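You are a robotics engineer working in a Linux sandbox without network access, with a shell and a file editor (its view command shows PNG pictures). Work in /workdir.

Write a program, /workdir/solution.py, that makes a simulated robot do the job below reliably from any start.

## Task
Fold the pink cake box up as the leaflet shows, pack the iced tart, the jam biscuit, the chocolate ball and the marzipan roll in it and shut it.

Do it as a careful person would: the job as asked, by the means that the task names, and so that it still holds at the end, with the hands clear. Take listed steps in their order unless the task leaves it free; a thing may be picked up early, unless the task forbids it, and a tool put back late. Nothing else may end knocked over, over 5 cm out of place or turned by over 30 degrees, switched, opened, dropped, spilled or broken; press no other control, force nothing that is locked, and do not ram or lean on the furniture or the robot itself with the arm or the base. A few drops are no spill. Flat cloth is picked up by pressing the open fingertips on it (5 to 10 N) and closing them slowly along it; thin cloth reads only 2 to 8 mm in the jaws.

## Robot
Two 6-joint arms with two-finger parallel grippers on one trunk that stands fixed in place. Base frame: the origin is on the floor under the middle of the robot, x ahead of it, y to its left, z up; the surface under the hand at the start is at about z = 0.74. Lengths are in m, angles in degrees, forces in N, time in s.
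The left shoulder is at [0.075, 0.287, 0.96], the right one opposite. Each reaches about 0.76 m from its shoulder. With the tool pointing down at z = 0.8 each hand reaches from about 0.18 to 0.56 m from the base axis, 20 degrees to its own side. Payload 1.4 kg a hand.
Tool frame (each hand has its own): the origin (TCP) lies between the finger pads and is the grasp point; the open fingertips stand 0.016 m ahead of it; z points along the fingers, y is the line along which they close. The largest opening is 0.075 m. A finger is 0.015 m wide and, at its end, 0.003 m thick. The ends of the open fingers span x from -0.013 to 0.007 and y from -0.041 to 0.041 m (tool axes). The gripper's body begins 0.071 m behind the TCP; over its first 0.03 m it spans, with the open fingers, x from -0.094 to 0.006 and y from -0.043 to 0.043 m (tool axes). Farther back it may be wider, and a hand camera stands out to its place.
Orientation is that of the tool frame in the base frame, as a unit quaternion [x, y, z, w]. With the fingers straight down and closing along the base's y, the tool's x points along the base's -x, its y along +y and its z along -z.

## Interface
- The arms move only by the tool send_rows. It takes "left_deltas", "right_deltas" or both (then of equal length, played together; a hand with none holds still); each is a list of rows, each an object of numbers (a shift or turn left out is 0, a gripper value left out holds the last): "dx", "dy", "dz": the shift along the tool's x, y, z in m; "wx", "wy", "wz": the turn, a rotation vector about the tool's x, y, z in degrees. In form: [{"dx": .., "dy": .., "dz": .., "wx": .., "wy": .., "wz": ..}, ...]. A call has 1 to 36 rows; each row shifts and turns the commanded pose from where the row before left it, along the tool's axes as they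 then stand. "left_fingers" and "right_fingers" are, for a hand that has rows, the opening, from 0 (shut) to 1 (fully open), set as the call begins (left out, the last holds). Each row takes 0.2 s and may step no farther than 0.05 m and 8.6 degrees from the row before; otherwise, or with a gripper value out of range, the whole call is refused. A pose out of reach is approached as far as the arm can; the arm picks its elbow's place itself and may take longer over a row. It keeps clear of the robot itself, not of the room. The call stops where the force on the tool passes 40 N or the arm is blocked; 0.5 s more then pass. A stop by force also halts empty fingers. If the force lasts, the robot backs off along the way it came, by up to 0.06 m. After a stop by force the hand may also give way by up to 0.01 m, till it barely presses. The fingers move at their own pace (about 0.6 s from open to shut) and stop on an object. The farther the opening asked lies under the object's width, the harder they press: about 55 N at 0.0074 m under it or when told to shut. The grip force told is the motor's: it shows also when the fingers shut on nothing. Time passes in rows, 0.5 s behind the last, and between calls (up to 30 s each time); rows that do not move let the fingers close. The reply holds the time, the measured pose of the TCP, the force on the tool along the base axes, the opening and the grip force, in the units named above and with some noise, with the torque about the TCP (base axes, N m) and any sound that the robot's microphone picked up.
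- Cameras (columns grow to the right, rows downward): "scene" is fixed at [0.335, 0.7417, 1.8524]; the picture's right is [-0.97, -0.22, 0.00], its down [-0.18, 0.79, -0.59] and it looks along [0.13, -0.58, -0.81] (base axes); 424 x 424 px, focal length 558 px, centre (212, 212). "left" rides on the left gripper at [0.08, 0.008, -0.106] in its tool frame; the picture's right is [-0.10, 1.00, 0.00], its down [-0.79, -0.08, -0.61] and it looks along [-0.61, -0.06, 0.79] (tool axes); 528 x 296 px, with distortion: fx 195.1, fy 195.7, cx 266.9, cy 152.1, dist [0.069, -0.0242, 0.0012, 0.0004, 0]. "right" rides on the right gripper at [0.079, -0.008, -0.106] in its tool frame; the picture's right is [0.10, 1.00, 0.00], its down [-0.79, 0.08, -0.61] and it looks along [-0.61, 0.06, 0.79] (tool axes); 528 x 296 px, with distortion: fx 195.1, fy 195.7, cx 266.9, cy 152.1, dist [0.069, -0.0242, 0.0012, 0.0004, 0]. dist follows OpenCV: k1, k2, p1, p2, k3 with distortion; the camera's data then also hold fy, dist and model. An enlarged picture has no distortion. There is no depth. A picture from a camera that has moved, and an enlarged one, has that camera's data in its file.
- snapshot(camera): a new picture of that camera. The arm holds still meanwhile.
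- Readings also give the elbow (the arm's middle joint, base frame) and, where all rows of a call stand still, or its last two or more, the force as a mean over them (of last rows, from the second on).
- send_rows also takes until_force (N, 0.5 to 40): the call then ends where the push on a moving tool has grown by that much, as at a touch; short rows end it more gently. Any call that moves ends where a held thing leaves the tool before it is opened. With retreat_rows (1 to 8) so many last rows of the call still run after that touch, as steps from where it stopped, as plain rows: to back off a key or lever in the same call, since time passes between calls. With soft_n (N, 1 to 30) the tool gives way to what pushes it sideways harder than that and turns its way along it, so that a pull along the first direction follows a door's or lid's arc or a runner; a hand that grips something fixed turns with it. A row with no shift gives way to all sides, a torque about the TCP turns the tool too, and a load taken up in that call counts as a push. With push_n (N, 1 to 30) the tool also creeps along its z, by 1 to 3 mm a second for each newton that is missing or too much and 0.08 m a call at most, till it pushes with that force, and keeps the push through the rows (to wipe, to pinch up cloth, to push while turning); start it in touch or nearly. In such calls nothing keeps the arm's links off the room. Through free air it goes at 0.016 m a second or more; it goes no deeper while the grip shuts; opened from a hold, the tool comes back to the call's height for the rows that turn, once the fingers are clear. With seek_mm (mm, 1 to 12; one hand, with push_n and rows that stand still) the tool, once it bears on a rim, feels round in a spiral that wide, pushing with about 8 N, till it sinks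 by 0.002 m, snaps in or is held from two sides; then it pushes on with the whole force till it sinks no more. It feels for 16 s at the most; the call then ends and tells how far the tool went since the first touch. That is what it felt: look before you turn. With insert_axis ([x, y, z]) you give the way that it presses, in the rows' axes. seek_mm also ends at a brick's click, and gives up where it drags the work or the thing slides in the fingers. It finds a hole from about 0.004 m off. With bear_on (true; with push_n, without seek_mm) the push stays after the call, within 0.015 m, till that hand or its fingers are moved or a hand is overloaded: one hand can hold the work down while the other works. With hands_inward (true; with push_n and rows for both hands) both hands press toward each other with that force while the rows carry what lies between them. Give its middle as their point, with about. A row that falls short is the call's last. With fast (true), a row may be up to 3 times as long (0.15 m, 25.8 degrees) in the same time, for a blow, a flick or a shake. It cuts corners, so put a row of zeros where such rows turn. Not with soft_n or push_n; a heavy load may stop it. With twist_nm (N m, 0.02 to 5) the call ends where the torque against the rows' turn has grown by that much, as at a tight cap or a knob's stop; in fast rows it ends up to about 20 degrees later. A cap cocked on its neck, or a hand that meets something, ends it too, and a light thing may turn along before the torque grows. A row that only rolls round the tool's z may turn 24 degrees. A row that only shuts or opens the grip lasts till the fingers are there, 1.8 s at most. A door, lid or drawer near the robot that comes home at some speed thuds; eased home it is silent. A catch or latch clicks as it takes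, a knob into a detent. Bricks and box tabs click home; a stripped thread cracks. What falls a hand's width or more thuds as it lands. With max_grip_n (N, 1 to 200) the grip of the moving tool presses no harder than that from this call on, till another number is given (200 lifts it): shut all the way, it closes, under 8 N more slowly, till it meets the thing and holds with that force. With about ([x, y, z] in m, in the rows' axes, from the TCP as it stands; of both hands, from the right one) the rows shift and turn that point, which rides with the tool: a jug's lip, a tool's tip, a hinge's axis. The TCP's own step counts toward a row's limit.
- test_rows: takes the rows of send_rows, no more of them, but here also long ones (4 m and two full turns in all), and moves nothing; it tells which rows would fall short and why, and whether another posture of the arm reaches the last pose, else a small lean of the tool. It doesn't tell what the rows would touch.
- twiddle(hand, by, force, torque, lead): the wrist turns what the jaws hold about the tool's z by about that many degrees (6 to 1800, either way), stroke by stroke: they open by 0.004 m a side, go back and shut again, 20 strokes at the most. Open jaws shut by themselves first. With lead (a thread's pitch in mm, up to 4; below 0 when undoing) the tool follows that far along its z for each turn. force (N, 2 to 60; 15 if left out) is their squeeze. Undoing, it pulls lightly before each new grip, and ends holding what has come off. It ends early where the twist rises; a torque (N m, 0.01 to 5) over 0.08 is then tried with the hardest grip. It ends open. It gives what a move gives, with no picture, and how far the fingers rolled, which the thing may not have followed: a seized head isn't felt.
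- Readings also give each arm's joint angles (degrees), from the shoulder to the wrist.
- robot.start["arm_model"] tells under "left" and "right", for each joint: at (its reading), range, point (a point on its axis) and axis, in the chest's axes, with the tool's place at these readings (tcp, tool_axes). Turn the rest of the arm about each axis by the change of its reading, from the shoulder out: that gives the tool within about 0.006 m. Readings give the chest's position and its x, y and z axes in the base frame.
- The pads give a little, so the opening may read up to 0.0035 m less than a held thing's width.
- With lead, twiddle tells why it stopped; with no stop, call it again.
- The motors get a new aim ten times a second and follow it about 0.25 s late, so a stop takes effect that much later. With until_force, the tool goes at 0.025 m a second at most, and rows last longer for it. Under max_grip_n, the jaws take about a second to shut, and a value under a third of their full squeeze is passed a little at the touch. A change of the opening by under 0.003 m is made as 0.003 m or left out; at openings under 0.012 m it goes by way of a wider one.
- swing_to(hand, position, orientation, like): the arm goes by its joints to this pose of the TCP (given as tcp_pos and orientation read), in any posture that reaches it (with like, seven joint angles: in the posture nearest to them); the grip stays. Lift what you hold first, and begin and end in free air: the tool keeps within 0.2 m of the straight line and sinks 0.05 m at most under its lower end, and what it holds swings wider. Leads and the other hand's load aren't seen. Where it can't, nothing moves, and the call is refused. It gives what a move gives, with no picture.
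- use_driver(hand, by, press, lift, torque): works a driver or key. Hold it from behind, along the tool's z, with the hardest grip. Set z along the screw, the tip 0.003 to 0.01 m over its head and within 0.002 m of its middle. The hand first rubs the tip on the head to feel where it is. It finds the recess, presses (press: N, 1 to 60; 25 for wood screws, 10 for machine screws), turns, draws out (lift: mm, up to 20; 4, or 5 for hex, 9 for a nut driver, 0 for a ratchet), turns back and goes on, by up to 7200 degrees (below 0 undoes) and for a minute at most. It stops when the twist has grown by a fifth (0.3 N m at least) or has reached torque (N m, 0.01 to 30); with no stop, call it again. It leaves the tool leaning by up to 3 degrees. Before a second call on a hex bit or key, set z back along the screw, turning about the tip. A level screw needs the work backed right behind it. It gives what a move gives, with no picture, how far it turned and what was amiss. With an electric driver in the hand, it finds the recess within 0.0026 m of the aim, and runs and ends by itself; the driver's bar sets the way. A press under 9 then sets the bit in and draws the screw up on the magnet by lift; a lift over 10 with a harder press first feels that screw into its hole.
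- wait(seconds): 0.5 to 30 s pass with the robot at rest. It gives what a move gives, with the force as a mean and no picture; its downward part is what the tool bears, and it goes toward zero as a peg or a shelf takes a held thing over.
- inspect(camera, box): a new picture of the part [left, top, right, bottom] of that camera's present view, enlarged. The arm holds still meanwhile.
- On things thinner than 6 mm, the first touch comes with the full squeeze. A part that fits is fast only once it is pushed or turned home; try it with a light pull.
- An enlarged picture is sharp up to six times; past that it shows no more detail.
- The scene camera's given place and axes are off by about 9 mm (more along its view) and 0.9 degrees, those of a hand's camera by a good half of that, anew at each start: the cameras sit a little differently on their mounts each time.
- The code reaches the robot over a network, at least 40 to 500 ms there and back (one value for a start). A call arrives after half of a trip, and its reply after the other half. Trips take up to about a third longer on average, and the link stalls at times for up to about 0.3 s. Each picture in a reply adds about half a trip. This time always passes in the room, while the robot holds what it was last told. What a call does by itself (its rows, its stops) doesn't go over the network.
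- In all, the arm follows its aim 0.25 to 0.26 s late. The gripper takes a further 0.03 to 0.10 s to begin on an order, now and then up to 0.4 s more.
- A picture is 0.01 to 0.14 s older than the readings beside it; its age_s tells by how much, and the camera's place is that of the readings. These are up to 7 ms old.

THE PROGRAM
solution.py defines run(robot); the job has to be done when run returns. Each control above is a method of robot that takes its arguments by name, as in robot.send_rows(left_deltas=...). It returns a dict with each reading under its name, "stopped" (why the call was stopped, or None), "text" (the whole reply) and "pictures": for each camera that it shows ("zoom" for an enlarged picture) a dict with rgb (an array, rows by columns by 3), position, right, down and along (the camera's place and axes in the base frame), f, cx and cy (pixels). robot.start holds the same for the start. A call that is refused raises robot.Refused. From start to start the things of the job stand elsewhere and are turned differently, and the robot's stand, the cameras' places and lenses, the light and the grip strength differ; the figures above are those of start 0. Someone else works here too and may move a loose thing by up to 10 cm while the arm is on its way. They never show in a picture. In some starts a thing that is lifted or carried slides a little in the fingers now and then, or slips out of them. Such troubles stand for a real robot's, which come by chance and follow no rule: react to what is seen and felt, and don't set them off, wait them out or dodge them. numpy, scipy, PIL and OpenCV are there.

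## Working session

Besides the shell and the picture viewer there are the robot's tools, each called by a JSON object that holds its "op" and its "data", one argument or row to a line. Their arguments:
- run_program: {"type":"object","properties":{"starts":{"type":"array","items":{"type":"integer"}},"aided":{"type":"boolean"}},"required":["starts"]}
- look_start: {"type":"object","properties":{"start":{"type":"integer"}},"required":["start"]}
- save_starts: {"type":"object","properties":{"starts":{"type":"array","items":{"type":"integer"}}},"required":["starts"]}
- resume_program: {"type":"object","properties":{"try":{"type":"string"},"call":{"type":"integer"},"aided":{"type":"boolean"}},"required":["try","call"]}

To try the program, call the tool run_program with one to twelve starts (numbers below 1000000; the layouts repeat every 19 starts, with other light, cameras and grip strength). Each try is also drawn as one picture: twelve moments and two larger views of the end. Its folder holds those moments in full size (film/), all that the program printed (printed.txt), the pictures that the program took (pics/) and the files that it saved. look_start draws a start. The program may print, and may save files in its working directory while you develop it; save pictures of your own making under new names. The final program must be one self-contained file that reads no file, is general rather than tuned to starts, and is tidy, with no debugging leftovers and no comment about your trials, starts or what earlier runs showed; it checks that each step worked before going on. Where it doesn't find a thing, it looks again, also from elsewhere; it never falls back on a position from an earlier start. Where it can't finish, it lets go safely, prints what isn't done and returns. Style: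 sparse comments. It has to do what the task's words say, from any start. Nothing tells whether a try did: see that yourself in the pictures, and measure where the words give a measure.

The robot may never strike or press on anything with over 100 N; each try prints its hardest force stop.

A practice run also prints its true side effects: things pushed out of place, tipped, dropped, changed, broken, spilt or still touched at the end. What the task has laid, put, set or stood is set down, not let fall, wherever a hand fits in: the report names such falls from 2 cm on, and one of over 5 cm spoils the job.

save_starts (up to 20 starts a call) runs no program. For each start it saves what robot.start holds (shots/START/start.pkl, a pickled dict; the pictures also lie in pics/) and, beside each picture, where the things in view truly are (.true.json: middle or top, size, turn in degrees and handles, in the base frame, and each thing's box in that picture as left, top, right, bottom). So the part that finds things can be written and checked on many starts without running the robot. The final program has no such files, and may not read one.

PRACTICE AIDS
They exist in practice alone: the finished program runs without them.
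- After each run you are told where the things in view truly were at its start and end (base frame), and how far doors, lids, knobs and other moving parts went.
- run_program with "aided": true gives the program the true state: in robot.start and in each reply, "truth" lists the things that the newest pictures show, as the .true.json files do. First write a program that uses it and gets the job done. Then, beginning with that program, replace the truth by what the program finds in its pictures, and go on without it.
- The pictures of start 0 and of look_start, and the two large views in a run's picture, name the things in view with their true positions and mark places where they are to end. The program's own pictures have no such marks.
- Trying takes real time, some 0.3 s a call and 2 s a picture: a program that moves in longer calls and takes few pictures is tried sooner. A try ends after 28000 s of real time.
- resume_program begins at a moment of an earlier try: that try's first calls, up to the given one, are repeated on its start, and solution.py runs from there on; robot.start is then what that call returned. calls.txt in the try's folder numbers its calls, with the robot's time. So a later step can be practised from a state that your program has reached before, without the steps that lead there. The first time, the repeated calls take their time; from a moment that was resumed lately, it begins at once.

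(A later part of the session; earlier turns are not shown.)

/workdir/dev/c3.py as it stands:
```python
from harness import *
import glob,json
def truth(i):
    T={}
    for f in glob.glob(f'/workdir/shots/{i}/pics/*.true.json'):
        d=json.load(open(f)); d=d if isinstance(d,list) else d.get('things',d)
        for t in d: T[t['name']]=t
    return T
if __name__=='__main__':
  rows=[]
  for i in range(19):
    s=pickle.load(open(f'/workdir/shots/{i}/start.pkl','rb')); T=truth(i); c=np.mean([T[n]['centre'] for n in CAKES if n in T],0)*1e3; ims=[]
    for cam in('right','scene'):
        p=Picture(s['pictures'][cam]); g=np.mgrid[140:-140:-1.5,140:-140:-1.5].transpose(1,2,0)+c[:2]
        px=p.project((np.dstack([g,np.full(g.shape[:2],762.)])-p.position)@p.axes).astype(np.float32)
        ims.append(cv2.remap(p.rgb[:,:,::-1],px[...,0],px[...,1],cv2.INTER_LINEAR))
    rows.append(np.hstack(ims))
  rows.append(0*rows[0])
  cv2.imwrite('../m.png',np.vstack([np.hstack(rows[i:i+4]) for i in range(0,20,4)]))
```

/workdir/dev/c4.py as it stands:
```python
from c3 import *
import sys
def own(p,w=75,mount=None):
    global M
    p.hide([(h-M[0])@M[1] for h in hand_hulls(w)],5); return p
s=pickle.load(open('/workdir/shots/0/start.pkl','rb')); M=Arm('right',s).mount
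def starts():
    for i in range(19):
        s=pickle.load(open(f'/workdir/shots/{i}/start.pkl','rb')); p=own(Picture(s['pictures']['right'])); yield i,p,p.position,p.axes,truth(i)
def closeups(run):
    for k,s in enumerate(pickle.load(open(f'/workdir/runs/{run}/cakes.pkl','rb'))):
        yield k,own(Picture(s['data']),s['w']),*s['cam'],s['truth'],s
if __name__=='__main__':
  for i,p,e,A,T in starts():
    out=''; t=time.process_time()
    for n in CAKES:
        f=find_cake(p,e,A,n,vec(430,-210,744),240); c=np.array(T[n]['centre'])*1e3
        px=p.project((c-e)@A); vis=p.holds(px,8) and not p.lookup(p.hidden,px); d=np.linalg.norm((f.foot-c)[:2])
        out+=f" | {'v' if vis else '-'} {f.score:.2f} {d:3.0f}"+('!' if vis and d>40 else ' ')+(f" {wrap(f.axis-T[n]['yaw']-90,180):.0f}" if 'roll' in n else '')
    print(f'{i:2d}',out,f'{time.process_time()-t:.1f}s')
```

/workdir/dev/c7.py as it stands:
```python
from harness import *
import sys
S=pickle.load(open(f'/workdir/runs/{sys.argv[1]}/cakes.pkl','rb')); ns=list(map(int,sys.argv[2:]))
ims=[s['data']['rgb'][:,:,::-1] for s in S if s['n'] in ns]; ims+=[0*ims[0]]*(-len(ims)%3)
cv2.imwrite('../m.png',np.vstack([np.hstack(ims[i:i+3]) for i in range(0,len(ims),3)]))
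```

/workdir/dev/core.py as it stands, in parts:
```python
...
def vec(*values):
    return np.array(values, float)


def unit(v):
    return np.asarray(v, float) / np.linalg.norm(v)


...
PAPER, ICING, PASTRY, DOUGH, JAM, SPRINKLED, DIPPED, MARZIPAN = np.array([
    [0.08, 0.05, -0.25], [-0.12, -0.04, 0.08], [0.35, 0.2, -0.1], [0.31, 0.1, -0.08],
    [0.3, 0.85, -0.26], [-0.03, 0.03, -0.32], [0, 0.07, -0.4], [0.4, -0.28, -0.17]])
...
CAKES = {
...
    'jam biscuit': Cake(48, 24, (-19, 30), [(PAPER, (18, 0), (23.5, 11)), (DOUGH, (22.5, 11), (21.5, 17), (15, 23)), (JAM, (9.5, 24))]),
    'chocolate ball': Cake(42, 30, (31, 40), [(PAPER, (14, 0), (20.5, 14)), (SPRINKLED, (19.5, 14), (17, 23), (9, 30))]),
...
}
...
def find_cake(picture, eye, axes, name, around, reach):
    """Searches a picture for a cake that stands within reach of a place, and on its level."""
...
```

View /workdir/m.png

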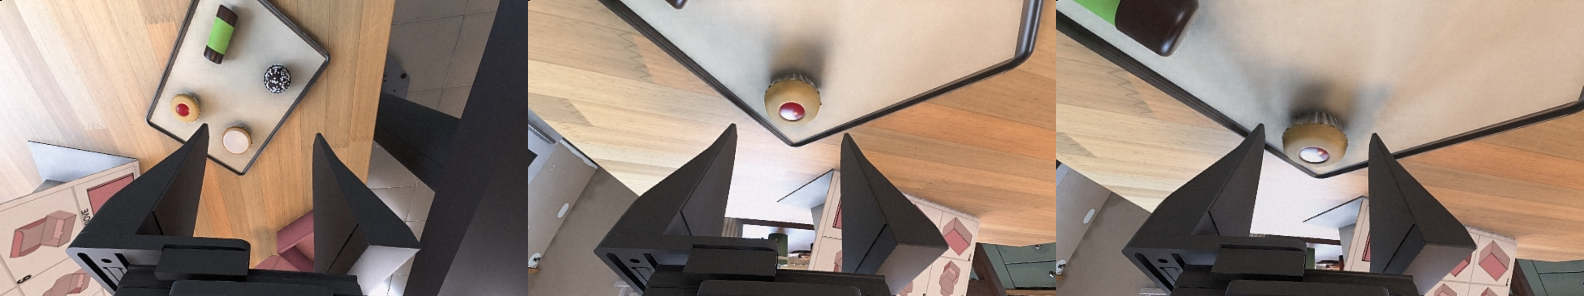

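{"op": "resume_program", "data": {
  "try": "064_start0",
  "call": 330,
  "aided": true
}}

```text
start 0: the program ran to its end; ended at 705 s after 77 calls; force stops 0; side effects: none; picture: runs/066_start0/film.png
truly, at the start (base frame, m): pink cake box middle [0.407, 0.15, 0.741], turned -84.0 degrees; iced tart middle [0.486, -0.153, 0.756], turned -41.0 degrees; pink cake box inside top [0.411, 0.15, 0.742], turned -84.0 degrees; jam biscuit middle [0.558, -0.216, 0.756], turned -41.0 degrees; chocolate ball middle [0.407, -0.244, 0.759], turned -41.0 degrees; marzipan roll middle [0.48, -0.307, 0.756], turned -35.0 degrees; cake sheet middle [0.483, -0.23, 0.744], turned -41.0 degrees; pink cake box front wall middle [0.323, 0.141, 0.741], turned to 0.0 degrees (shut 90.0, open 0.0); pink cake box right front ear middle [0.337, 0.028, 0.741], turned to -0.0 degrees (shut 90.0, open 0.0); pink cake box left front ear middle [0.312, 0.254, 0.741], turned to -0.0 degrees (shut 90.0, open 0.0); pink cake box right inner wall middle [0.426, -0.022, 0.741], turned to 0.0 degrees (shut 90.0, open 0.0); pink cake box right outer wall middle [0.42, 0.034, 0.741], turned to -0.0 degrees (shut 90.0, open 0.0); pink cake box right wall top middle [0.423, 0.005, 0.741], turned to 0.0 degrees (shut 90.0, open 0.0); pink cake box left outer wall middle [0.394, 0.266, 0.741], turned to -0.0 degrees (shut 90.0, open 0.0); pink cake box left wall top middle [0.391, 0.294, 0.741], turned to 0.0 degrees (shut 90.0, open 0.0); pink cake box back wall middle [0.491, 0.159, 0.741], turned to -0.0 degrees (shut 90.0, open 0.0)
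truly, at the end (base frame, m): pink cake box middle [0.339, 0.141, 0.741], turned -56.0 degrees; iced tart middle [0.38, 0.129, 0.754], turned -4.0 degrees; pink cake box inside top [0.342, 0.143, 0.742], turned -56.0 degrees; jam biscuit middle [0.311, 0.16, 0.754], turned -5.0 degrees; chocolate ball middle [0.348, 0.197, 0.762], turned -60.0 degrees; marzipan roll middle [0.48, -0.307, 0.756], turned -35.0 degrees; cake sheet middle [0.483, -0.23, 0.744], turned -41.0 degrees; pink cake box left lid wing middle [0.362, 0.273, 0.844], turned to 41.7 degrees (shut 90.0, open 0.0); pink cake box tuck flap middle [0.47, 0.229, 0.889], turned to 0.4 degrees (shut 90.0, open 0.0); pink cake box left wall top middle [0.289, 0.214, 0.793], turned to 87.0 degrees (shut 90.0, open 0.0); pink cake box left outer wall middle [0.288, 0.216, 0.767], turned to 89.5 degrees (shut 90.0, open 0.0); pink cake box lid middle [0.422, 0.197, 0.833], turned to -45.0 degrees (shut 90.0, open 0.0); pink cake box left front ear middle [0.262, 0.195, 0.766], turned to 89.5 degrees (shut 90.0, open 0.0); pink cake box right wall top middle [0.389, 0.067, 0.793], turned to 88.6 degrees (shut 90.0, open 0.0); pink cake box right outer wall middle [0.39, 0.065, 0.767], turned to 89.5 degrees (shut 90.0, open 0.0); pink cake box right inner wall middle [0.387, 0.07, 0.768], turned to 90.6 degrees (shut 90.0, open 0.0)
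truly, parts that move: pink cake box front wall turns from 90 (shut) to 0 (open) degrees: 0 at the start, 0 to 89.3 on the way, 89.3 at the end; pink cake box right front ear turns from 90 (shut) to 0 (open) degrees: -0 at the start, -0 to 89.5 on the way, 89.5 at the end; pink cake box left front ear turns from 90 (shut) to 0 (open) degrees: -0 at the start, -0 to 89.5 on the way, 89.5 at the end; pink cake box right inner wall turns from 90 (shut) to 0 (open) degrees: 0 at the start, 0 to 90.6 on the way, 90.6 at the end; pink cake box right outer wall turns from 90 (shut) to 0 (open) degrees: -0 at the start, -0 to 89.5 on the way, 89.5 at the end; pink cake box right wall top turns from 90 (shut) to 0 (open) degrees: 0 at the start, 0 to 88.6 on the way, 88.6 at the end; pink cake box left outer wall turns from 90 (shut) to 0 (open) degrees: -0 at the start, -0 to 89.5 on the way, 89.5 at the end; pink cake box left wall top turns from 90 (shut) to 0 (open) degrees: 0 at the start, 0 to 87 on the way, 87 at the end
FAILED in pack
```

```bash
cd /workdir; d=$(ls runs | tail -1); sed -n '1,/ck pack/p' runs/$d/log.txt | cut -d'|' -f1 | cut -c1-120; sed -n '/ck hand_over/,$p' runs/$d/log.txt | grep -v goal | cut -c1-170
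```

```text
332 572s iced tart plan [12. 24.  0. 38.] 
334 580s saw 0.86 [3.1 4.5 0. ] None 
336 582s saw 0.86 [0. 0. 0.] None 
338 587s touch -6.6 
341 593s grip [8.9 0.  4.6] r [ -43.5 -326.9   11.9] f [ 0.2  0.4 -0.6] w44 
348 603s down r [ 28.1 -34.    3.1] f [ 0.1 -0.1 -0.8] w42 
352 608s saw 0.90 [-0.8  2.2  0. ] None 
352 608s jam biscuit plan [13. 20. 10. 48.] 
354 613s saw 0.80 [ 3.8 -0.7  0. ] None 
356 615s saw 0.67 [-3.  0.  0.] None 
358 620s touch -6.2 
361 627s grip [8.9 0.  6.4] r [ -33.9 -417.4   13. ] f [ 0.9 -0.3 -1.8] w38 
368 639s down r [-17.2  29.7   3.5] f [ 0.6  0.4 -1.6] w38 
372 644s saw 0.73 [6.7 6.7 0. ] None 
372 644s chocolate ball plan [12. 28. 70. 38.] 
374 649s saw 0.77 [ 0.7 -6.8  0. ] None 
376 650s saw 0.77 [ 0.  -1.5  0. ] None 
378 655s touch -3.6 
381 661s grip [12.2  0.   5.9] r [-173.2 -351.1   15.1] f [ 0.2 -0.  -2.5] w34 
388 673s down r [34.4 41.8 11. ] f [ 0.7  0.1 -2.6] w33 
392 678s saw 0.53 [ 9.1 54.8  2.5] None 
392 678s chocolate ball plan [-7. 40. 80. 58.] 
394 683s saw 0.44 [-6.  30.7  0. ] None 
t recent call last):
  File "/workdir/dev/harness.py", line 91, in drive
    try: getattr(g,step)()
         ~~~~~~~~~~~~~~~^^
  File "/workdir/dev/core.py", line 1627, in pack
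    self.pack_cake(name)
    ~~~~~~~~~~~~~~^^^^^^
  File "/workdir/dev/core.py", line 1393, in pack_cake
    self.survey_cakes(name)
    ~~~~~~~~~~~~~~~~~^^^^^^
  File "/workdir/dev/core.py", line 1282, in survey_cakes
    raise Failure(f'the {name} is not to be found')
core.Failure: the chocolate ball is not to be found
```

```bash
cd /workdir/dev; cat > c8.py <<'E'
from c4 import *
import core
D=[]
for run in('065_start0','066_start0'):
    for k,p,e,A,T,s in closeups(run):
        if s['by']=='recheck': D.append((run,s['n'],p,e,A,T,s))
def show(tag,name,ns):
    o=[]
    for run,n,p,e,A,T,s in D:
        if (run[:3],n) in ns and name in T:
            c=np.array(T[name]['centre'])*1e3; f=find_cake(p,e,A,name,vec(*c[:2],744 if c[1]<0 else 741.5),25); d=unit((c-e)*[1,1,0]); o.append(f'{np.degrees(np.arctan2(np.linalg.norm((c-e)[:2]),e[2]-c[2])):.0f}deg {f.score:.2f} {(f.foot-c)@d:.1f}')
    print(tag,' | '.join(o))
show('tart','iced tart',[('065',n) for n in(334,336,340,354)])
ns=[('065',n) for n in(410,412,416,420,422,426)]+[('066',372)]
B=CAKES['jam biscuit']
for jam in (1,0.6,0.3):
    CAKES['jam biscuit']=B._replace(shape=B.shape[:2]+[(DOUGH+jam*(JAM-DOUGH),(9.5,24))]); show(f'jam{jam}','jam biscuit',ns)
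CAKES['jam biscuit']=B._replace(shape=B.shape[:2]+[(vec(0,0.5,-0.15),(9.5,24))]); show('jamblue','jam biscuit',ns)
CAKES['jam biscuit']=B._replace(shape=B.shape[:2]+[(vec(-0.15,0.4,-0.1),(9.5,24))]); show('jamblue2','jam biscuit',ns)
show('ball','chocolate ball',[('066',n) for n in(374,376,392,394)])
E
python3 c8.py; python3 c7.py 066_start0 372 392 394
```

```text
tart 39deg 0.86 -1.9 | 45deg 0.86 -2.7 | 57deg 0.87 4.1 | 33deg 0.89 3.7
jam1 33deg 0.81 7.1 | 40deg 0.68 5.7 | 50deg 0.38 -15.8 | 35deg 0.78 5.9 | 40deg 0.70 5.0 | 50deg 0.38 -15.6 | 32deg 0.73 6.0
jam0.6 33deg 0.78 7.8 | 40deg 0.68 6.5 | 50deg 0.43 -7.4 | 35deg 0.76 6.6 | 40deg 0.70 5.7 | 50deg 0.43 -5.7 | 32deg 0.61 6.1
jam0.3 33deg 0.70 7.9 | 40deg 0.64 7.2 | 50deg 0.48 -7.4 | 35deg 0.69 7.3 | 40deg 0.65 7.2 | 50deg 0.48 -5.7 | 32deg 0.46 7.1
jamblue 33deg 0.77 8.6 | 40deg 0.71 7.9 | 50deg 0.50 6.1 | 35deg 0.76 7.4 | 40deg 0.72 7.2 | 50deg 0.52 7.2 | 32deg 0.55 6.6
jamblue2 33deg 0.69 8.5 | 40deg 0.67 8.7 | 50deg 0.57 7.5 | 35deg 0.69 8.1 | 40deg 0.67 8.0 | 50deg 0.59 7.9 | 32deg 0.43 6.6
ball 41deg 0.77 -5.5 | 48deg 0.77 -7.5 | 40deg 0.40 11.3 | 37deg 0.41 22.9
```

View /workdir/m.png

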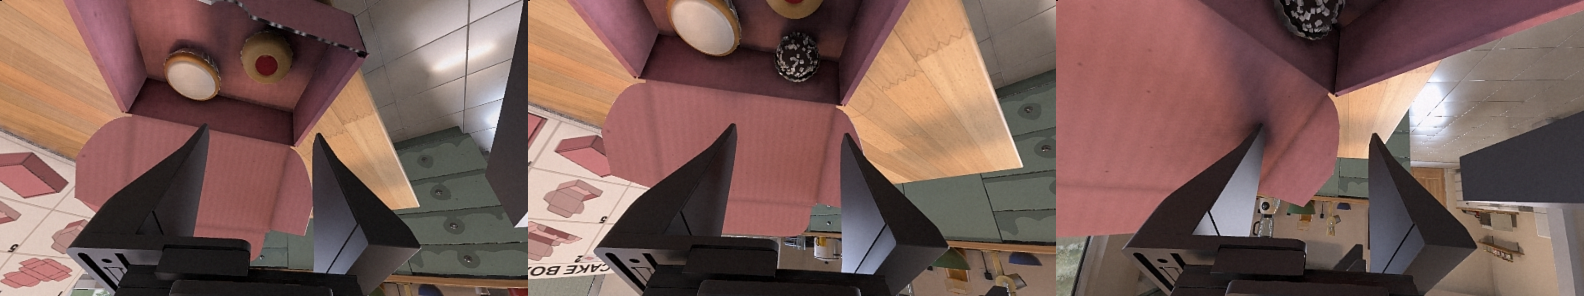

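```bash
cd /workdir && ls && wc -l src/*.py && cat src/a_geometry.py
```

```text
bak
dev
lay.py
lay2.py
lg.sh
m.png
mont.py
pics
runs
shots
solution.py
src
start0
tmp
  222 src/a_geometry.py
  252 src/b_vision.py
  312 src/c_rig.py
  105 src/d_hands.py
  334 src/e_fold.py
  179 src/f_pack.py
  180 src/g_shut.py
   69 src/h_job.py
 1653 total
"""Folds the roll-end cake box, packs the four cakes and shuts it. Lengths are in mm, angles in degrees."""
from collections import namedtuple
from itertools import product
from operator import attrgetter

import cv2
import numpy as np
from scipy.ndimage import gaussian_filter1d, map_coordinates
from scipy.spatial.distance import cdist
from scipy.spatial.transform import Rotation

X, Y, Z = np.eye(3)
O = np.zeros(3)
DOWN = np.diag([-1.0, 1.0, -1.0])
TABLE = 740.0


class Failure(Exception):
    pass


def vec(*values):
    return np.array(values, float)


def unit(v):
    return np.asarray(v, float) / np.linalg.norm(v)


def turn(rotvec):
    return cv2.Rodrigues(np.radians(np.asarray(rotvec, float)))[0]


def rot(axis, angle):
    return turn(unit(axis) * angle)


def rotvec(R):
    return np.degrees(Rotation.from_matrix(R).as_rotvec())


def heading(angle):
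    return rot(Z, angle) @ X


def bearing(v):
    return np.degrees(np.arctan2(v[1], v[0]))


def wrap(angle, period=360):
    return (angle + period / 2) % period - period / 2


# ---------------------------------------------------------------- arm kinematics; a pose is (fingertips, tool axes)

TIP = vec(0, 0, 16)
JOINT_RANGE = np.array([[-148, 173], [-88, 118], [32, 175], [-88, 88], [2, 178], [-118, 118]], float)
JOINT_STIFFNESS = vec(80, 80, 80, 10, 10, 10) * 1000
JOINT_DRAG = vec(0.1, 0.35, 0.28, 0.17, 0.17, 0.17)
UPPER_ARM, FOREARM, ELBOW_BEND, REACH = 264.0, 252.3, np.radians(13.77), 507.0


def shoulder(side):
    return vec(60, 300 * side, 960)


def inverse(side, tip, R, reach=np.inf):
    wrist = tip - 43.8 * R[:, 0] - 182.4 * R[:, 2] - shoulder(side)
    out = heading(bearing(wrist))
    z = R[:, 2]
    pitch = np.arctan2(z @ out, z[2]) % (2 * np.pi)
    r, h = wrist @ out - 20 - 74 * np.sin(pitch), wrist[2] - 74 * np.cos(pitch)
    r = min(r, np.sqrt(reach ** 2 - h * h))
    c = (r * r + h * h - UPPER_ARM ** 2 - FOREARM ** 2) / (2 * UPPER_ARM * FOREARM)
    elbow = np.arccos(np.clip(c, -1, 1))
    q2 = np.arctan2(r, h) - np.arctan2(FOREARM * np.sin(elbow), UPPER_ARM + FOREARM * np.cos(elbow))
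    q3 = elbow + ELBOW_BEND
    x = out * np.cos(pitch) - Z * np.sin(pitch)
    roll = np.arctan2(np.cross(x, R[:, 0]) @ z, x @ R[:, 0])
    lean = np.arcsin(np.clip(z @ np.cross(Z, out), -1, 1))
    return np.degrees([-side * np.arctan2(out[1], out[0]), q2, q3, pitch - q2 - q3,
                       np.pi / 2 + side * lean, -side * roll])


def links(side, joints):
    """The pose, and a point on each joint's axis and that axis."""
    q = np.radians(joints)
    out = heading(-side * joints[0])
    across = vec(-out[1], out[0], 0)
    link = lambda a: out * np.sin(a) + Z * np.cos(a)
    pitch = q[1] + q[2] + q[3]
    p2 = shoulder(side) + 20 * out
    p3 = p2 + UPPER_ARM * link(q[1])
    p4 = p3 + FOREARM * link(q[1] + q[2] - ELBOW_BEND)
    p5 = p4 + 74 * link(pitch)
    lean = side * (q[4] - np.pi / 2)
    x0, z = link(pitch + np.pi / 2), link(pitch) * np.cos(lean) + across * np.sin(lean)
    x = rot(z, -side * joints[5]) @ x0
    points = np.array([shoulder(side), p2, p3, p4, p5, p5])
    axes = np.array([-side * Z, across, across, across, -side * x0, -side * z])
    return p5 + 43.8 * x + 182.4 * z, np.c_[x, np.cross(z, x), z], points, axes


def forward(side, joints):
    return links(side, joints)[:2]


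def jacobian(side, joints):
    tip, _, points, axes = links(side, joints)
    return np.c_[np.cross(axes, tip - points), axes].T


def within_reach(side, tip, R):
    """The pose, drawn in toward the shoulder and turned as far as the joints' ranges call for."""
    return forward(side, np.clip(inverse(side, tip, R, 504), JOINT_RANGE[:, 0] + 2, JOINT_RANGE[:, 1] - 2))


def joint_margin(joints):
    return min(np.min(joints - JOINT_RANGE[:, 0]), np.min(JOINT_RANGE[:, 1] - joints))


HAND_BALLS = np.array([[-50, 0, -155], [-80, 54, -84], [-80, -54, -84], [85, 0, -134], [15, 0, -120],
                       [-12, 55, -55], [-12, -55, -55], [0, 30, -10], [0, -30, -10]], float)
BALL_RADII = vec(50, 20, 20, 36, 22, 28, 24, 22, 14, 14, 14, 8, 12, 12, 8, 8)


def arm_balls(side, joints):
    """The centres of balls that cover the arm from the elbow on."""
    tip, R, (_, _, elbow, wrist, hub, _), axes = links(side, joints)
    motor = 75 * side * axes[4]
    return np.r_[np.linspace(elbow, wrist, 4), [(wrist + hub) / 2 + motor, hub + motor, hub], tip + HAND_BALLS @ R.T]


def hand_hulls(opening):
    """The corners of the two fingers and of the gripper's body, in the tool's axes from the fingertips."""
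    finger = np.array([[4, 0, 0], [-4, 3, 0], *product((7, -70), (0, 27), (-86,))]) + opening / 2 * Y
    return finger, finger * [1, -1, 1], np.array(list(product((7, -94), (-50, 50), (-86, -110))))


def hand_distance(points, opening):
    """How far points, given in the tool's axes from the fingertips, are from the fingers, gripper and camera."""
    x, y, height = points[:, 0], np.abs(points[:, 1]), -points[:, 2]
    fingers = np.max([x - 7, 0.6 * (-x - 7 - 1.4 * height), opening / 2 - y, y - opening / 2 - 2.5 - 0.3 * height,
                      -height, height - 63], 0)
    body = np.max([x - 7, -x - 94, y - 40 - 0.27 * opening, 63 - height], 0)
    return np.min([fingers, body, np.linalg.norm(points - [80, 0, -130], axis=1) - 30], 0)


# ---------------------------------------------------------------- the box; x points to the lid, y to the left

CARD = 1.5
HALF_DEPTH, HALF_WIDTH, HEIGHT = 58.5, 90.8, 52.0
EAR = [(60, 88.5), (60, 138.5), (64.5, 142.5), (93, 142.5), (106.5, 118), (109, 88.5)]
WING = [(112.5, 82.4), (114.5, 91), (120, 100), (133, 112), (146, 120), (158, 125.5), (202.5, 125.5), (217.5, 82.4)]


def mirrored(half):
    return half + [(x, -y) for x, y in half[::-1]]


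def scaled(outline, sx, sy):
    return [(x * sx, y * sy) for x, y in outline]


# Each panel: its parent, a point on its crease, the crease's axis and its outline on the flat blank.
PANELS = {
    'floor': (None, O, X, mirrored([(-58.5, 90.8), (58.5, 90.8)])),
    'front': ('floor', -58.5 * X, Y, mirrored([(-100.2, 3), (-103, 7.4), (-110.5, 10.5), (-110.5, 88.5), (-58.5, 88.5)])),
    'back': ('floor', 58.5 * X, -Y, mirrored([(58.5, 88.5), (110.7, 88.5)])),
    'lid': ('back', 110.7 * X, -Y, mirrored([(110.7, 82.4), (223.5, 82.4)])),
    'tuck': ('lid', 223.5 * X, -Y, mirrored([(223.5, 78), (247, 78), (256, 76), (263, 71), (267.5, 64), (269.5, 55)])),
}
for _name, _s in (('left', 1), ('right', -1)):
    for _part, _parent, _y, _outline in (
            ('outer', 'floor', 90.8, [(-58.5, 90.8), (-58.5, 142.8), (58.5, 142.8), (58.5, 90.8)]),
            ('top', _name + ' outer', 142.8, [(-55.5, 142.8), (-55.5, 147.6), (55.5, 147.6), (55.5, 142.8)]),
            ('inner', _name + ' top', 147.6, [(-55.5, 147.6), (-52.7, 197.2), (52.7, 197.2), (55.5, 147.6)]),
            ('front ear', 'front', 88.5, scaled(EAR, -1, 1)),
            ('back ear', 'back', 88.5, EAR),
            ('wing', 'lid', 82.4, WING)):
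        PANELS[f'{_name} {_part}'] = (_parent, _y * _s * Y, _s * X, scaled(_outline, 1, _s))
FLAPS = list(PANELS)[1:]


def panel_frames(angles):
    """Where each panel's flat coordinates lie in the box's frame, for the angles of FLAPS."""
    frames = {'floor': (CARD / 2 * Z, np.eye(3))}
    for name, angle in zip(FLAPS, angles):
        parent, point, axis, _ = PANELS[name]
        (o, R), Q = frames[parent], turn(axis * angle)
        frames[name] = (o + R @ (point - Q @ point), R @ Q)
    return frames


def rim_points(step):
    points, tangents, owners = [], [], []
    for i, (_, _, _, outline) in enumerate(PANELS.values()):
        corners = np.c_[outline, np.zeros(len(outline))]
        for a, b in zip(corners, np.roll(corners, -1, 0)):
            n = int(np.ceil(np.linalg.norm(b - a) / step))
            points += [a + (b - a) * k / n for k in range(n)]
            tangents += [(b - a) / n] * n
            owners += [i] * n
    return np.array(points), np.array(tangents), np.array(owners)


def face_points(step):
    grid = np.mgrid[-110:270:step, -192:197:step].reshape(2, -1).T.astype(float)
    inside = [(x, y, 0, i) for i, panel in enumerate(PANELS.values()) for x, y in grid
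              if cv2.pointPolygonTest(np.float32(panel[3]), (x, y), True) > 1]
    return np.array(inside)[:, :3], np.array(inside)[:, 3].astype(int)


RIM, RIM_STEP, RIM_OWNER = rim_points(5)
FACE, FACE_OWNER = face_points(16)


def place(angles, points, owners):
    origins, axes = map(np.array, zip(*panel_frames(angles).values()))
    return origins[owners] + np.einsum('nij,nj->ni', axes[owners], points), axes[owners]
```

```bash
cd /workdir && cat src/b_vision.py
```

```text
# ---------------------------------------------------------------- pictures

class Picture:
    def __init__(self, data):
        self.rgb = np.asarray(data['rgb'])
        self.position = np.array(data['position']) * 1000
        self.axes = Rotation.from_matrix(np.c_[data['right'], data['down'], data['along']]).as_matrix()
        self.focal = vec(data['f'], data.get('fy', data['f']))
        self.centre = vec(data['cx'], data['cy']) - 0.5
        self.distortion = np.array(data.get('dist', [0] * 5), float)
        self.smooth = cv2.GaussianBlur(self.rgb.astype(np.float32), (0, 0), 0.7)
        logs = np.log(self.smooth + 8)
        self.pinkness = 0.6 * logs[..., 0] + logs[..., 2] - 1.6 * logs[..., 1]
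        self.brightness = self.smooth.max(2)
        self.dark = self.brightness < 0.45 * np.percentile(self.brightness, 75)
        reddish = (logs[..., 0] > logs[..., 1] + 0.15) & (self.brightness > 45)
        candidates = self.pinkness[reddish & (self.pinkness > 0.12) & (self.brightness > 90)]
        self.pinkness -= np.median(candidates) if len(candidates) > 500 else 0.25
        self.pink = cv2.morphologyEx(np.uint8(reddish & (self.pinkness > -0.11)), cv2.MORPH_OPEN, np.ones((3, 3))) > 0
        self.hidden = np.zeros(self.pink.shape, np.uint8)
        self.hide([], 0)

    def project(self, points):
        """Pixels of points given in the camera's axes."""
        xy = points[..., :2] / np.maximum(points[..., 2:], 2)
        r2 = np.minimum(np.sum(xy * xy, -1, keepdims=True), 3)
        k1, k2, p1, p2, _ = self.distortion
        xy = xy * (1 + k1 * r2 + k2 * r2 * r2 + 2 * (xy @ [p2, p1])[..., None] * (r2 < 3)) + r2 * [p2, p1]
        return self.centre + self.focal * xy

    def hide(self, hulls, margin):
        """Marks where parts of the robot, given by points in the camera's axes, may cover things."""
        for hull in hulls:
            if hull[:, 2].max() > 20:
                outline = cv2.convexHull(np.int32(np.clip(self.project(hull), -1e4, 1e4)))
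                cv2.fillConvexPoly(self.hidden, outline, 1)
                cv2.polylines(self.hidden, [outline], True, 1, 2 * margin)
        self.pink &= ~(self.dark & (self.hidden > 0))
        self.evidence = np.where(self.pink, 1, np.where(self.dark, 0, -1)).astype(np.int8)

    def rays(self, pixels):
        K = np.array([[self.focal[0], 0, self.centre[0]], [0, self.focal[1], self.centre[1]], [0, 0, 1]])
        xy = cv2.undistortPoints(np.asarray(pixels, float).reshape(-1, 1, 2), K, self.distortion).reshape(-1, 2)
        return np.c_[xy, np.ones(len(xy))]

    def holds(self, pixels, border=0):
        return np.all((pixels >= border) & (pixels <= np.array(self.rgb.shape[1::-1]) - 1 - border), -1)

    def lookup(self, image, pixels):
        """The image's value at each pixel, 0 outside of it."""
        inside = self.holds(pixels)
        u, v = np.moveaxis(np.rint(pixels * inside[..., None]).astype(int), -1, 0)
        return image[v, u] * inside

    def silhouette(self, position, axes, angles):
        pixels = self.project((place(angles, RIM, RIM_OWNER)[0] - position) @ axes)
        pixels = np.int32(np.clip(pixels, -2e4, 2e4) * 8)
        mask = np.zeros(self.rgb.shape[:2], np.uint8)
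        for i in range(len(PANELS)):
            cv2.fillPoly(mask, [pixels[RIM_OWNER == i]], 1, shift=3)
        return mask

    def agreement(self, position, axes, angles):
        return int(np.sum(self.evidence * self.silhouette(position, axes, angles)))

    def match_outline(self, position, axes, angles, span):
        """The rim points on the box's silhouette, with the pixel and normal of the pink edge nearest to each."""
        points, frames = place(angles, RIM + RIM_STEP / 2, RIM_OWNER)
        facing = np.sign(np.sum(frames[:, :, 2] * (position - points), 1))[:, None]
        points = points + facing * frames[:, :, 2] * CARD / 2
        pixels = self.project((points - position) @ axes)
        ahead = points + 0.2 * np.einsum('nij,nj->ni', frames, RIM_STEP)
        normals = (self.project((ahead - position) @ axes) - pixels)[:, ::-1] * [-1, 1]
        normals /= np.linalg.norm(normals, axis=1, keepdims=True) + 1e-9
        mask = self.silhouette(position, axes, angles).astype(int)
        side = self.lookup(mask, pixels - 3.5 * normals) - self.lookup(mask, pixels + 3.5 * normals)
        use = np.flatnonzero((side != 0) & self.holds(pixels, 5) & ((points - position) @ axes[:, 2] > 40))
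        pixels, normals = pixels[use], normals[use] * side[use, None]
        offsets = np.arange(-span - 3, span + 3.1, 0.5)
        where = np.moveaxis(pixels[:, None] + offsets[:, None] * normals[:, None], -1, 0)[::-1]
        pinkness = map_coordinates(self.pinkness, where, order=1, mode='nearest')
        brightness = map_coordinates(self.brightness, where, order=1, mode='nearest')
        slope = -2 * gaussian_filter1d(pinkness, 2, order=1, axis=1)
        hidden = map_coordinates(self.hidden, where, order=0, mode='nearest') > 0
        lit = np.roll(brightness, -6, 1) > 0.6 * np.roll(brightness, 6, 1)
        beyond = self.lookup(self.pink, np.moveaxis(where[::-1], 0, -1) + 7 * normals[:, None])
        usable = (lit | ~hidden) & (np.roll(pinkness, 6, 1) > -0.13) & (beyond == 0)
        usable[:, :6] = usable[:, -6:] = False
        best = np.argmax(slope * usable * np.exp(-0.35 * (offsets / span) ** 2), 1).clip(1, len(offsets) - 2)
        rows = np.arange(len(use))
        a, b, c = (slope[rows, best + k] for k in (-1, 0, 1))
        shift = offsets[best] + np.clip(0.25 * (a - c) / np.minimum(a - 2 * b + c, -1e-9), -0.5, 0.5)
        found = (b > 0.035) & usable[rows, best]
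        local = (RIM + RIM_STEP / 2 + facing * Z * CARD / 2)[use][found]
        return local, RIM_OWNER[use][found], (pixels + shift[:, None] * normals)[found], normals[found]

    def fingertips(self, expected):
        """The pixels where the flanks of the two open fingers meet, or None against a busy background."""
        grey = cv2.GaussianBlur(self.rgb.astype(np.float32).max(2), (0, 0), 0.5)
        tips = []
        for u0, v0 in np.rint(expected).astype(int):
            patch = grey[v0 - 22:v0 + 45, u0 - 35:u0 + 36]
            finger, ground = np.percentile(patch[-12:], 10), np.median(patch[:15])
            labels = cv2.connectedComponents(np.uint8(patch < finger + 0.45 * (ground - finger)))[1]
            if not labels[-1].any():
                return None
            blob = labels == np.bincount(labels[-1][labels[-1] > 0]).argmax()
            top = np.flatnonzero(blob.any(1))[0]
            if not 2 <= top <= 42:
                return None
            rows, flanks = np.arange(top + 4, top + 20), []
            for row in rows:
                columns = np.flatnonzero(blob[row])
                if columns[0] < 5 or columns[-1] > 65:
                    return None
                for column, way in ((columns[0], -1), (columns[-1], 1)):
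                    profile = patch[row, column + way * np.arange(-2, 5)]
                    low, high = min(profile[:3].min(), patch[row, columns].min() + 15), profile[-2:].mean()
                    below = np.flatnonzero(profile[:-1] < (low + high) / 2)
                    if len(below) == 0 or high - low < 25:
                        return None
                    k = below[-1]
                    part = ((low + high) / 2 - profile[k]) / max(profile[k + 1] - profile[k], 1e-3)
                    flanks.append(column + way * (k - 2 + part))
            flanks = np.reshape(flanks, (-1, 2))
            slopes, starts = np.polyfit(rows, flanks, 1)
            if np.std(rows[:, None] * slopes + starts - flanks, 0).max() > 0.5:
                return None
            row = (7 - (starts[1] - starts[0])) / (slopes[1] - slopes[0])
            tips.append((u0 - 35 + np.mean(slopes * row + starts), v0 - 22 + row))
        return np.array(tips)


def fit_box(picture, position, axes, angles, covariance, spans):
    """Corrects the camera's pose in the box's frame and the flaps' angles, whose joint covariance is given.
    Returns the correction, its covariance and how many rim points agree with it."""
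    prior = np.linalg.inv(covariance)
    change, information, inliers = np.zeros(len(prior)), prior, 0
    for span in spans:
        p, R, a = position + change[:3], turn(change[3:6]) @ axes, angles + change[6:]
        local, owners, pixels, normals = picture.match_outline(p, R, a, span)
        if len(local) < 12:
            return change, np.linalg.inv(information), 0

        def misfit(d):
            points = place(angles + d[6:], local, owners)[0] - position - d[:3]
            return np.sum((picture.project(points @ turn(d[3:6]) @ axes) - pixels) * normals, 1)

        error = misfit(change)
        J = np.array([(misfit(change + 0.01 * e) - error) / 0.01 for e in np.eye(len(prior))]).T
        error, origin = error - J @ change, change
        for k in range(10):
            weights = 0.4 / (1 + ((error + J @ change) / max(0.8, span / 3 * 0.75 ** k)) ** 2)
            information = J.T @ (J * weights[:, None]) + prior
            change = -np.linalg.solve(information, J.T @ (weights * error))
        inliers = int(np.sum(np.abs(misfit(change)) < 1.3))
        if span <= 6 and np.abs(J @ (change - origin)).max() < 0.5:
            break
    return change, np.linalg.inv(information), inliers


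def search_box(views, angles, centre, reach, yaws):
    """The box poses (x, y, yaw) around centre that best cover the pink in views of (picture, position, axes)."""
    points = place(angles, FACE, FACE_OWNER)[0]
    shifts = np.mgrid[-reach:reach + 1:12, -reach:reach + 1:12, 0:1].reshape(3, -1).T + vec(*centre[:2], TABLE)
    best = []
    for yaw in yaws:
        score = 0
        for picture, position, axes in views:
            worth = cv2.GaussianBlur(np.where(picture.evidence < 0, -2, picture.evidence).astype(np.float32), (0, 0), 3)
            seen = np.float32((shifts - position) @ axes)[:, None] + np.float32(points @ rot(Z, yaw).T @ axes)
            score = score + picture.lookup(worth, picture.project(seen)).sum(1)
        best.append((score.max(), *shifts[score.argmax(), :2], yaw))
    best = np.array(best)
    peaks = (best[:, 0] >= np.roll(best[:, 0], 1)) & (best[:, 0] >= np.roll(best[:, 0], -1))
    return best[peaks][np.argsort(-best[peaks, 0])][:3, 1:]


# ---------------------------------------------------------------- the cakes

# Colours as yellowness, redness and lightness against the tray's.
PAPER, ICING, PASTRY, DOUGH, JAM, SPRINKLED, DIPPED, MARZIPAN = np.array([
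    [0.08, 0.05, -0.25], [-0.12, -0.04, 0.08], [0.35, 0.2, -0.1], [0.31, 0.1, -0.08],
    [0.3, 0.85, -0.26], [-0.03, 0.03, -0.32], [0, 0.07, -0.4], [0.4, -0.28, -0.17]])
TRAY, FLOOR = TABLE + 4, TABLE + CARD
GROUNDS = {TRAY: O, TABLE: vec(0.22, 0.15, -0.06), FLOOR: vec(-0.05, 0.4, -0.2)}
# A cake's shape is a pile of (colour, rings as radius and place along its axis); the roll lies on its side.
Cake = namedtuple('Cake', 'width height spot shape')
CAKES = {
    'iced tart': Cake(54, 25, (26, -35), [(PAPER, (20, 0), (26.5, 15)), (PASTRY, (25.5, 15), (24.5, 21)), (ICING, (21.5, 22), (17, 25))]),
    'jam biscuit': Cake(48, 24, (-19, 30), [(PAPER, (18, 0), (23.5, 11)), (DOUGH, (22.5, 11), (21.5, 17), (15, 23)), (JAM, (9.5, 24))]),
    'chocolate ball': Cake(42, 30, (31, 40), [(PAPER, (14, 0), (20.5, 14)), (SPRINKLED, (19.5, 14), (17, 23), (9, 30))]),
    'marzipan roll': Cake(26, 25, (-25, -33), [(DIPPED, (13, -33), (13, -20)), (MARZIPAN, (12.5, -20), (12.5, 20)), (DIPPED, (13, 20), (13, 33))]),
}
RING = np.array([heading(angle) for angle in range(0, 360, 15)])
Find = namedtuple('Find', 'score foot axis')


def draw_cake(cake, foot, axis, eye, pixel):
    """How a cake looks from eye, cast on the level 15 above its foot, and the mask of it and its surroundings."""
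    half, centre = int(64 / pixel), foot + 15 * Z
    mask = np.zeros((2 * half + 1, 2 * half + 1), np.uint8)
    image = np.float32(mask[..., None] + GROUNDS[foot[2]])
    base, R = foot, np.eye(3)
    if axis is not None:
        base, R = foot + cake.height / 2 * Z, rot(Z, axis + 180 * (heading(axis) @ (eye - foot) < 0)) @ rot(Y, 90)
    for colour, *rings in cake.shape:
        points = base + np.vstack([radius * RING + along * Z for radius, along in rings]) @ R.T - eye
        cast = eye + points * (centre[2] - eye[2]) / points[:, 2:] - centre
        outline = cv2.convexHull(np.int32(16 * (half + cast[:, 1::-1] / pixel)))
        cv2.fillConvexPoly(image, outline, colour.tolist(), shift=4)
        cv2.fillConvexPoly(mask, outline, 1, shift=4)
    blur = np.hypot(np.linalg.norm(eye - foot) / 170, 1.5) / pixel
    return cv2.GaussianBlur(image, (0, 0), blur), cv2.distanceTransform(1 - mask, cv2.DIST_L2, 3) < 8 / pixel


def match_cake(colours, picture, eye, axes, cake, foot, turns, reach, pixel):
    """The best place for a cake within a square around foot."""
    n = int(reach / pixel) + int(64 / pixel)
    grid = np.mgrid[-n:n + 1, -n:n + 1, 0:1][..., 0].transpose(1, 2, 0) * pixel + foot + 15 * Z
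    pixels = np.float32(picture.project((grid - eye) @ axes))
    seen = np.float32(picture.lookup(1 - picture.hidden, pixels))
    if seen.mean() < 0.1:
        return Find(0, foot, None)
    patch = cv2.GaussianBlur(cv2.remap(colours, pixels, None, cv2.INTER_LINEAR), (0, 0), 1.5 / pixel) * seen[..., None]
    power, finds = np.sum(patch ** 2, 2), []
    slide = lambda image, kernel: cv2.matchTemplate(image, np.float32(kernel), cv2.TM_CCORR)
    for axis in turns:
        drawing, mask = draw_cake(cake, foot, axis, eye, pixel)
        drawing = (drawing - drawing[mask].mean(0)) * mask[..., None]
        count = np.maximum(slide(seen, mask), 1)
        means = [slide(patch[..., k], mask) / count for k in range(3)]
        common = slide(patch, drawing) - sum(means[k] * slide(seen, drawing[..., k]) for k in range(3))
        spread, energy = slide(power, mask) - count * sum(mean ** 2 for mean in means), np.sum(drawing ** 2)
        scores = common / np.sqrt(energy * np.maximum(spread, 0.25 * energy))
        best = np.unravel_index(scores.argmax(), scores.shape)
        finds.append(Find(scores[best], foot + np.r_[np.array(best) - int(reach / pixel), 0] * pixel, axis))
    return max(finds, key=attrgetter('score'))


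def find_cake(picture, eye, axes, name, around, reach):
    """Searches a picture for a cake that stands within reach of a place, and on its level."""
    cake, lying, logs = CAKES[name], name == 'marzipan roll', np.log(picture.smooth + 8)
    colours = np.float32(logs @ np.array([[0.5, 0.5, -1], [1, -1, 0], [0.16, 0.16, 0.08]]).T)
    match = lambda *arguments: match_cake(colours, picture, eye, axes, cake, *arguments)
    count = int(np.ceil(reach / 60))
    tiles = (np.arange(count) * 2 + 1 - count) * reach / count
    finds = [match(around + [dx, dy, 0], range(0, 180, 20) if lying else [None], reach / count, 3) for dx, dy in product(tiles, tiles)]
    finds = sorted(finds, key=attrgetter('score'))[-3:]
    for span, step, pixel in ((8, 5, 1.5), (3, 1.5, 0.7)):
        finds = [match(foot, axis + step * np.arange(-2, 3) if lying else [None], span, pixel) for score, foot, axis in finds if score > 0]
    return max(finds, key=attrgetter('score'), default=Find(0, around, None))
```

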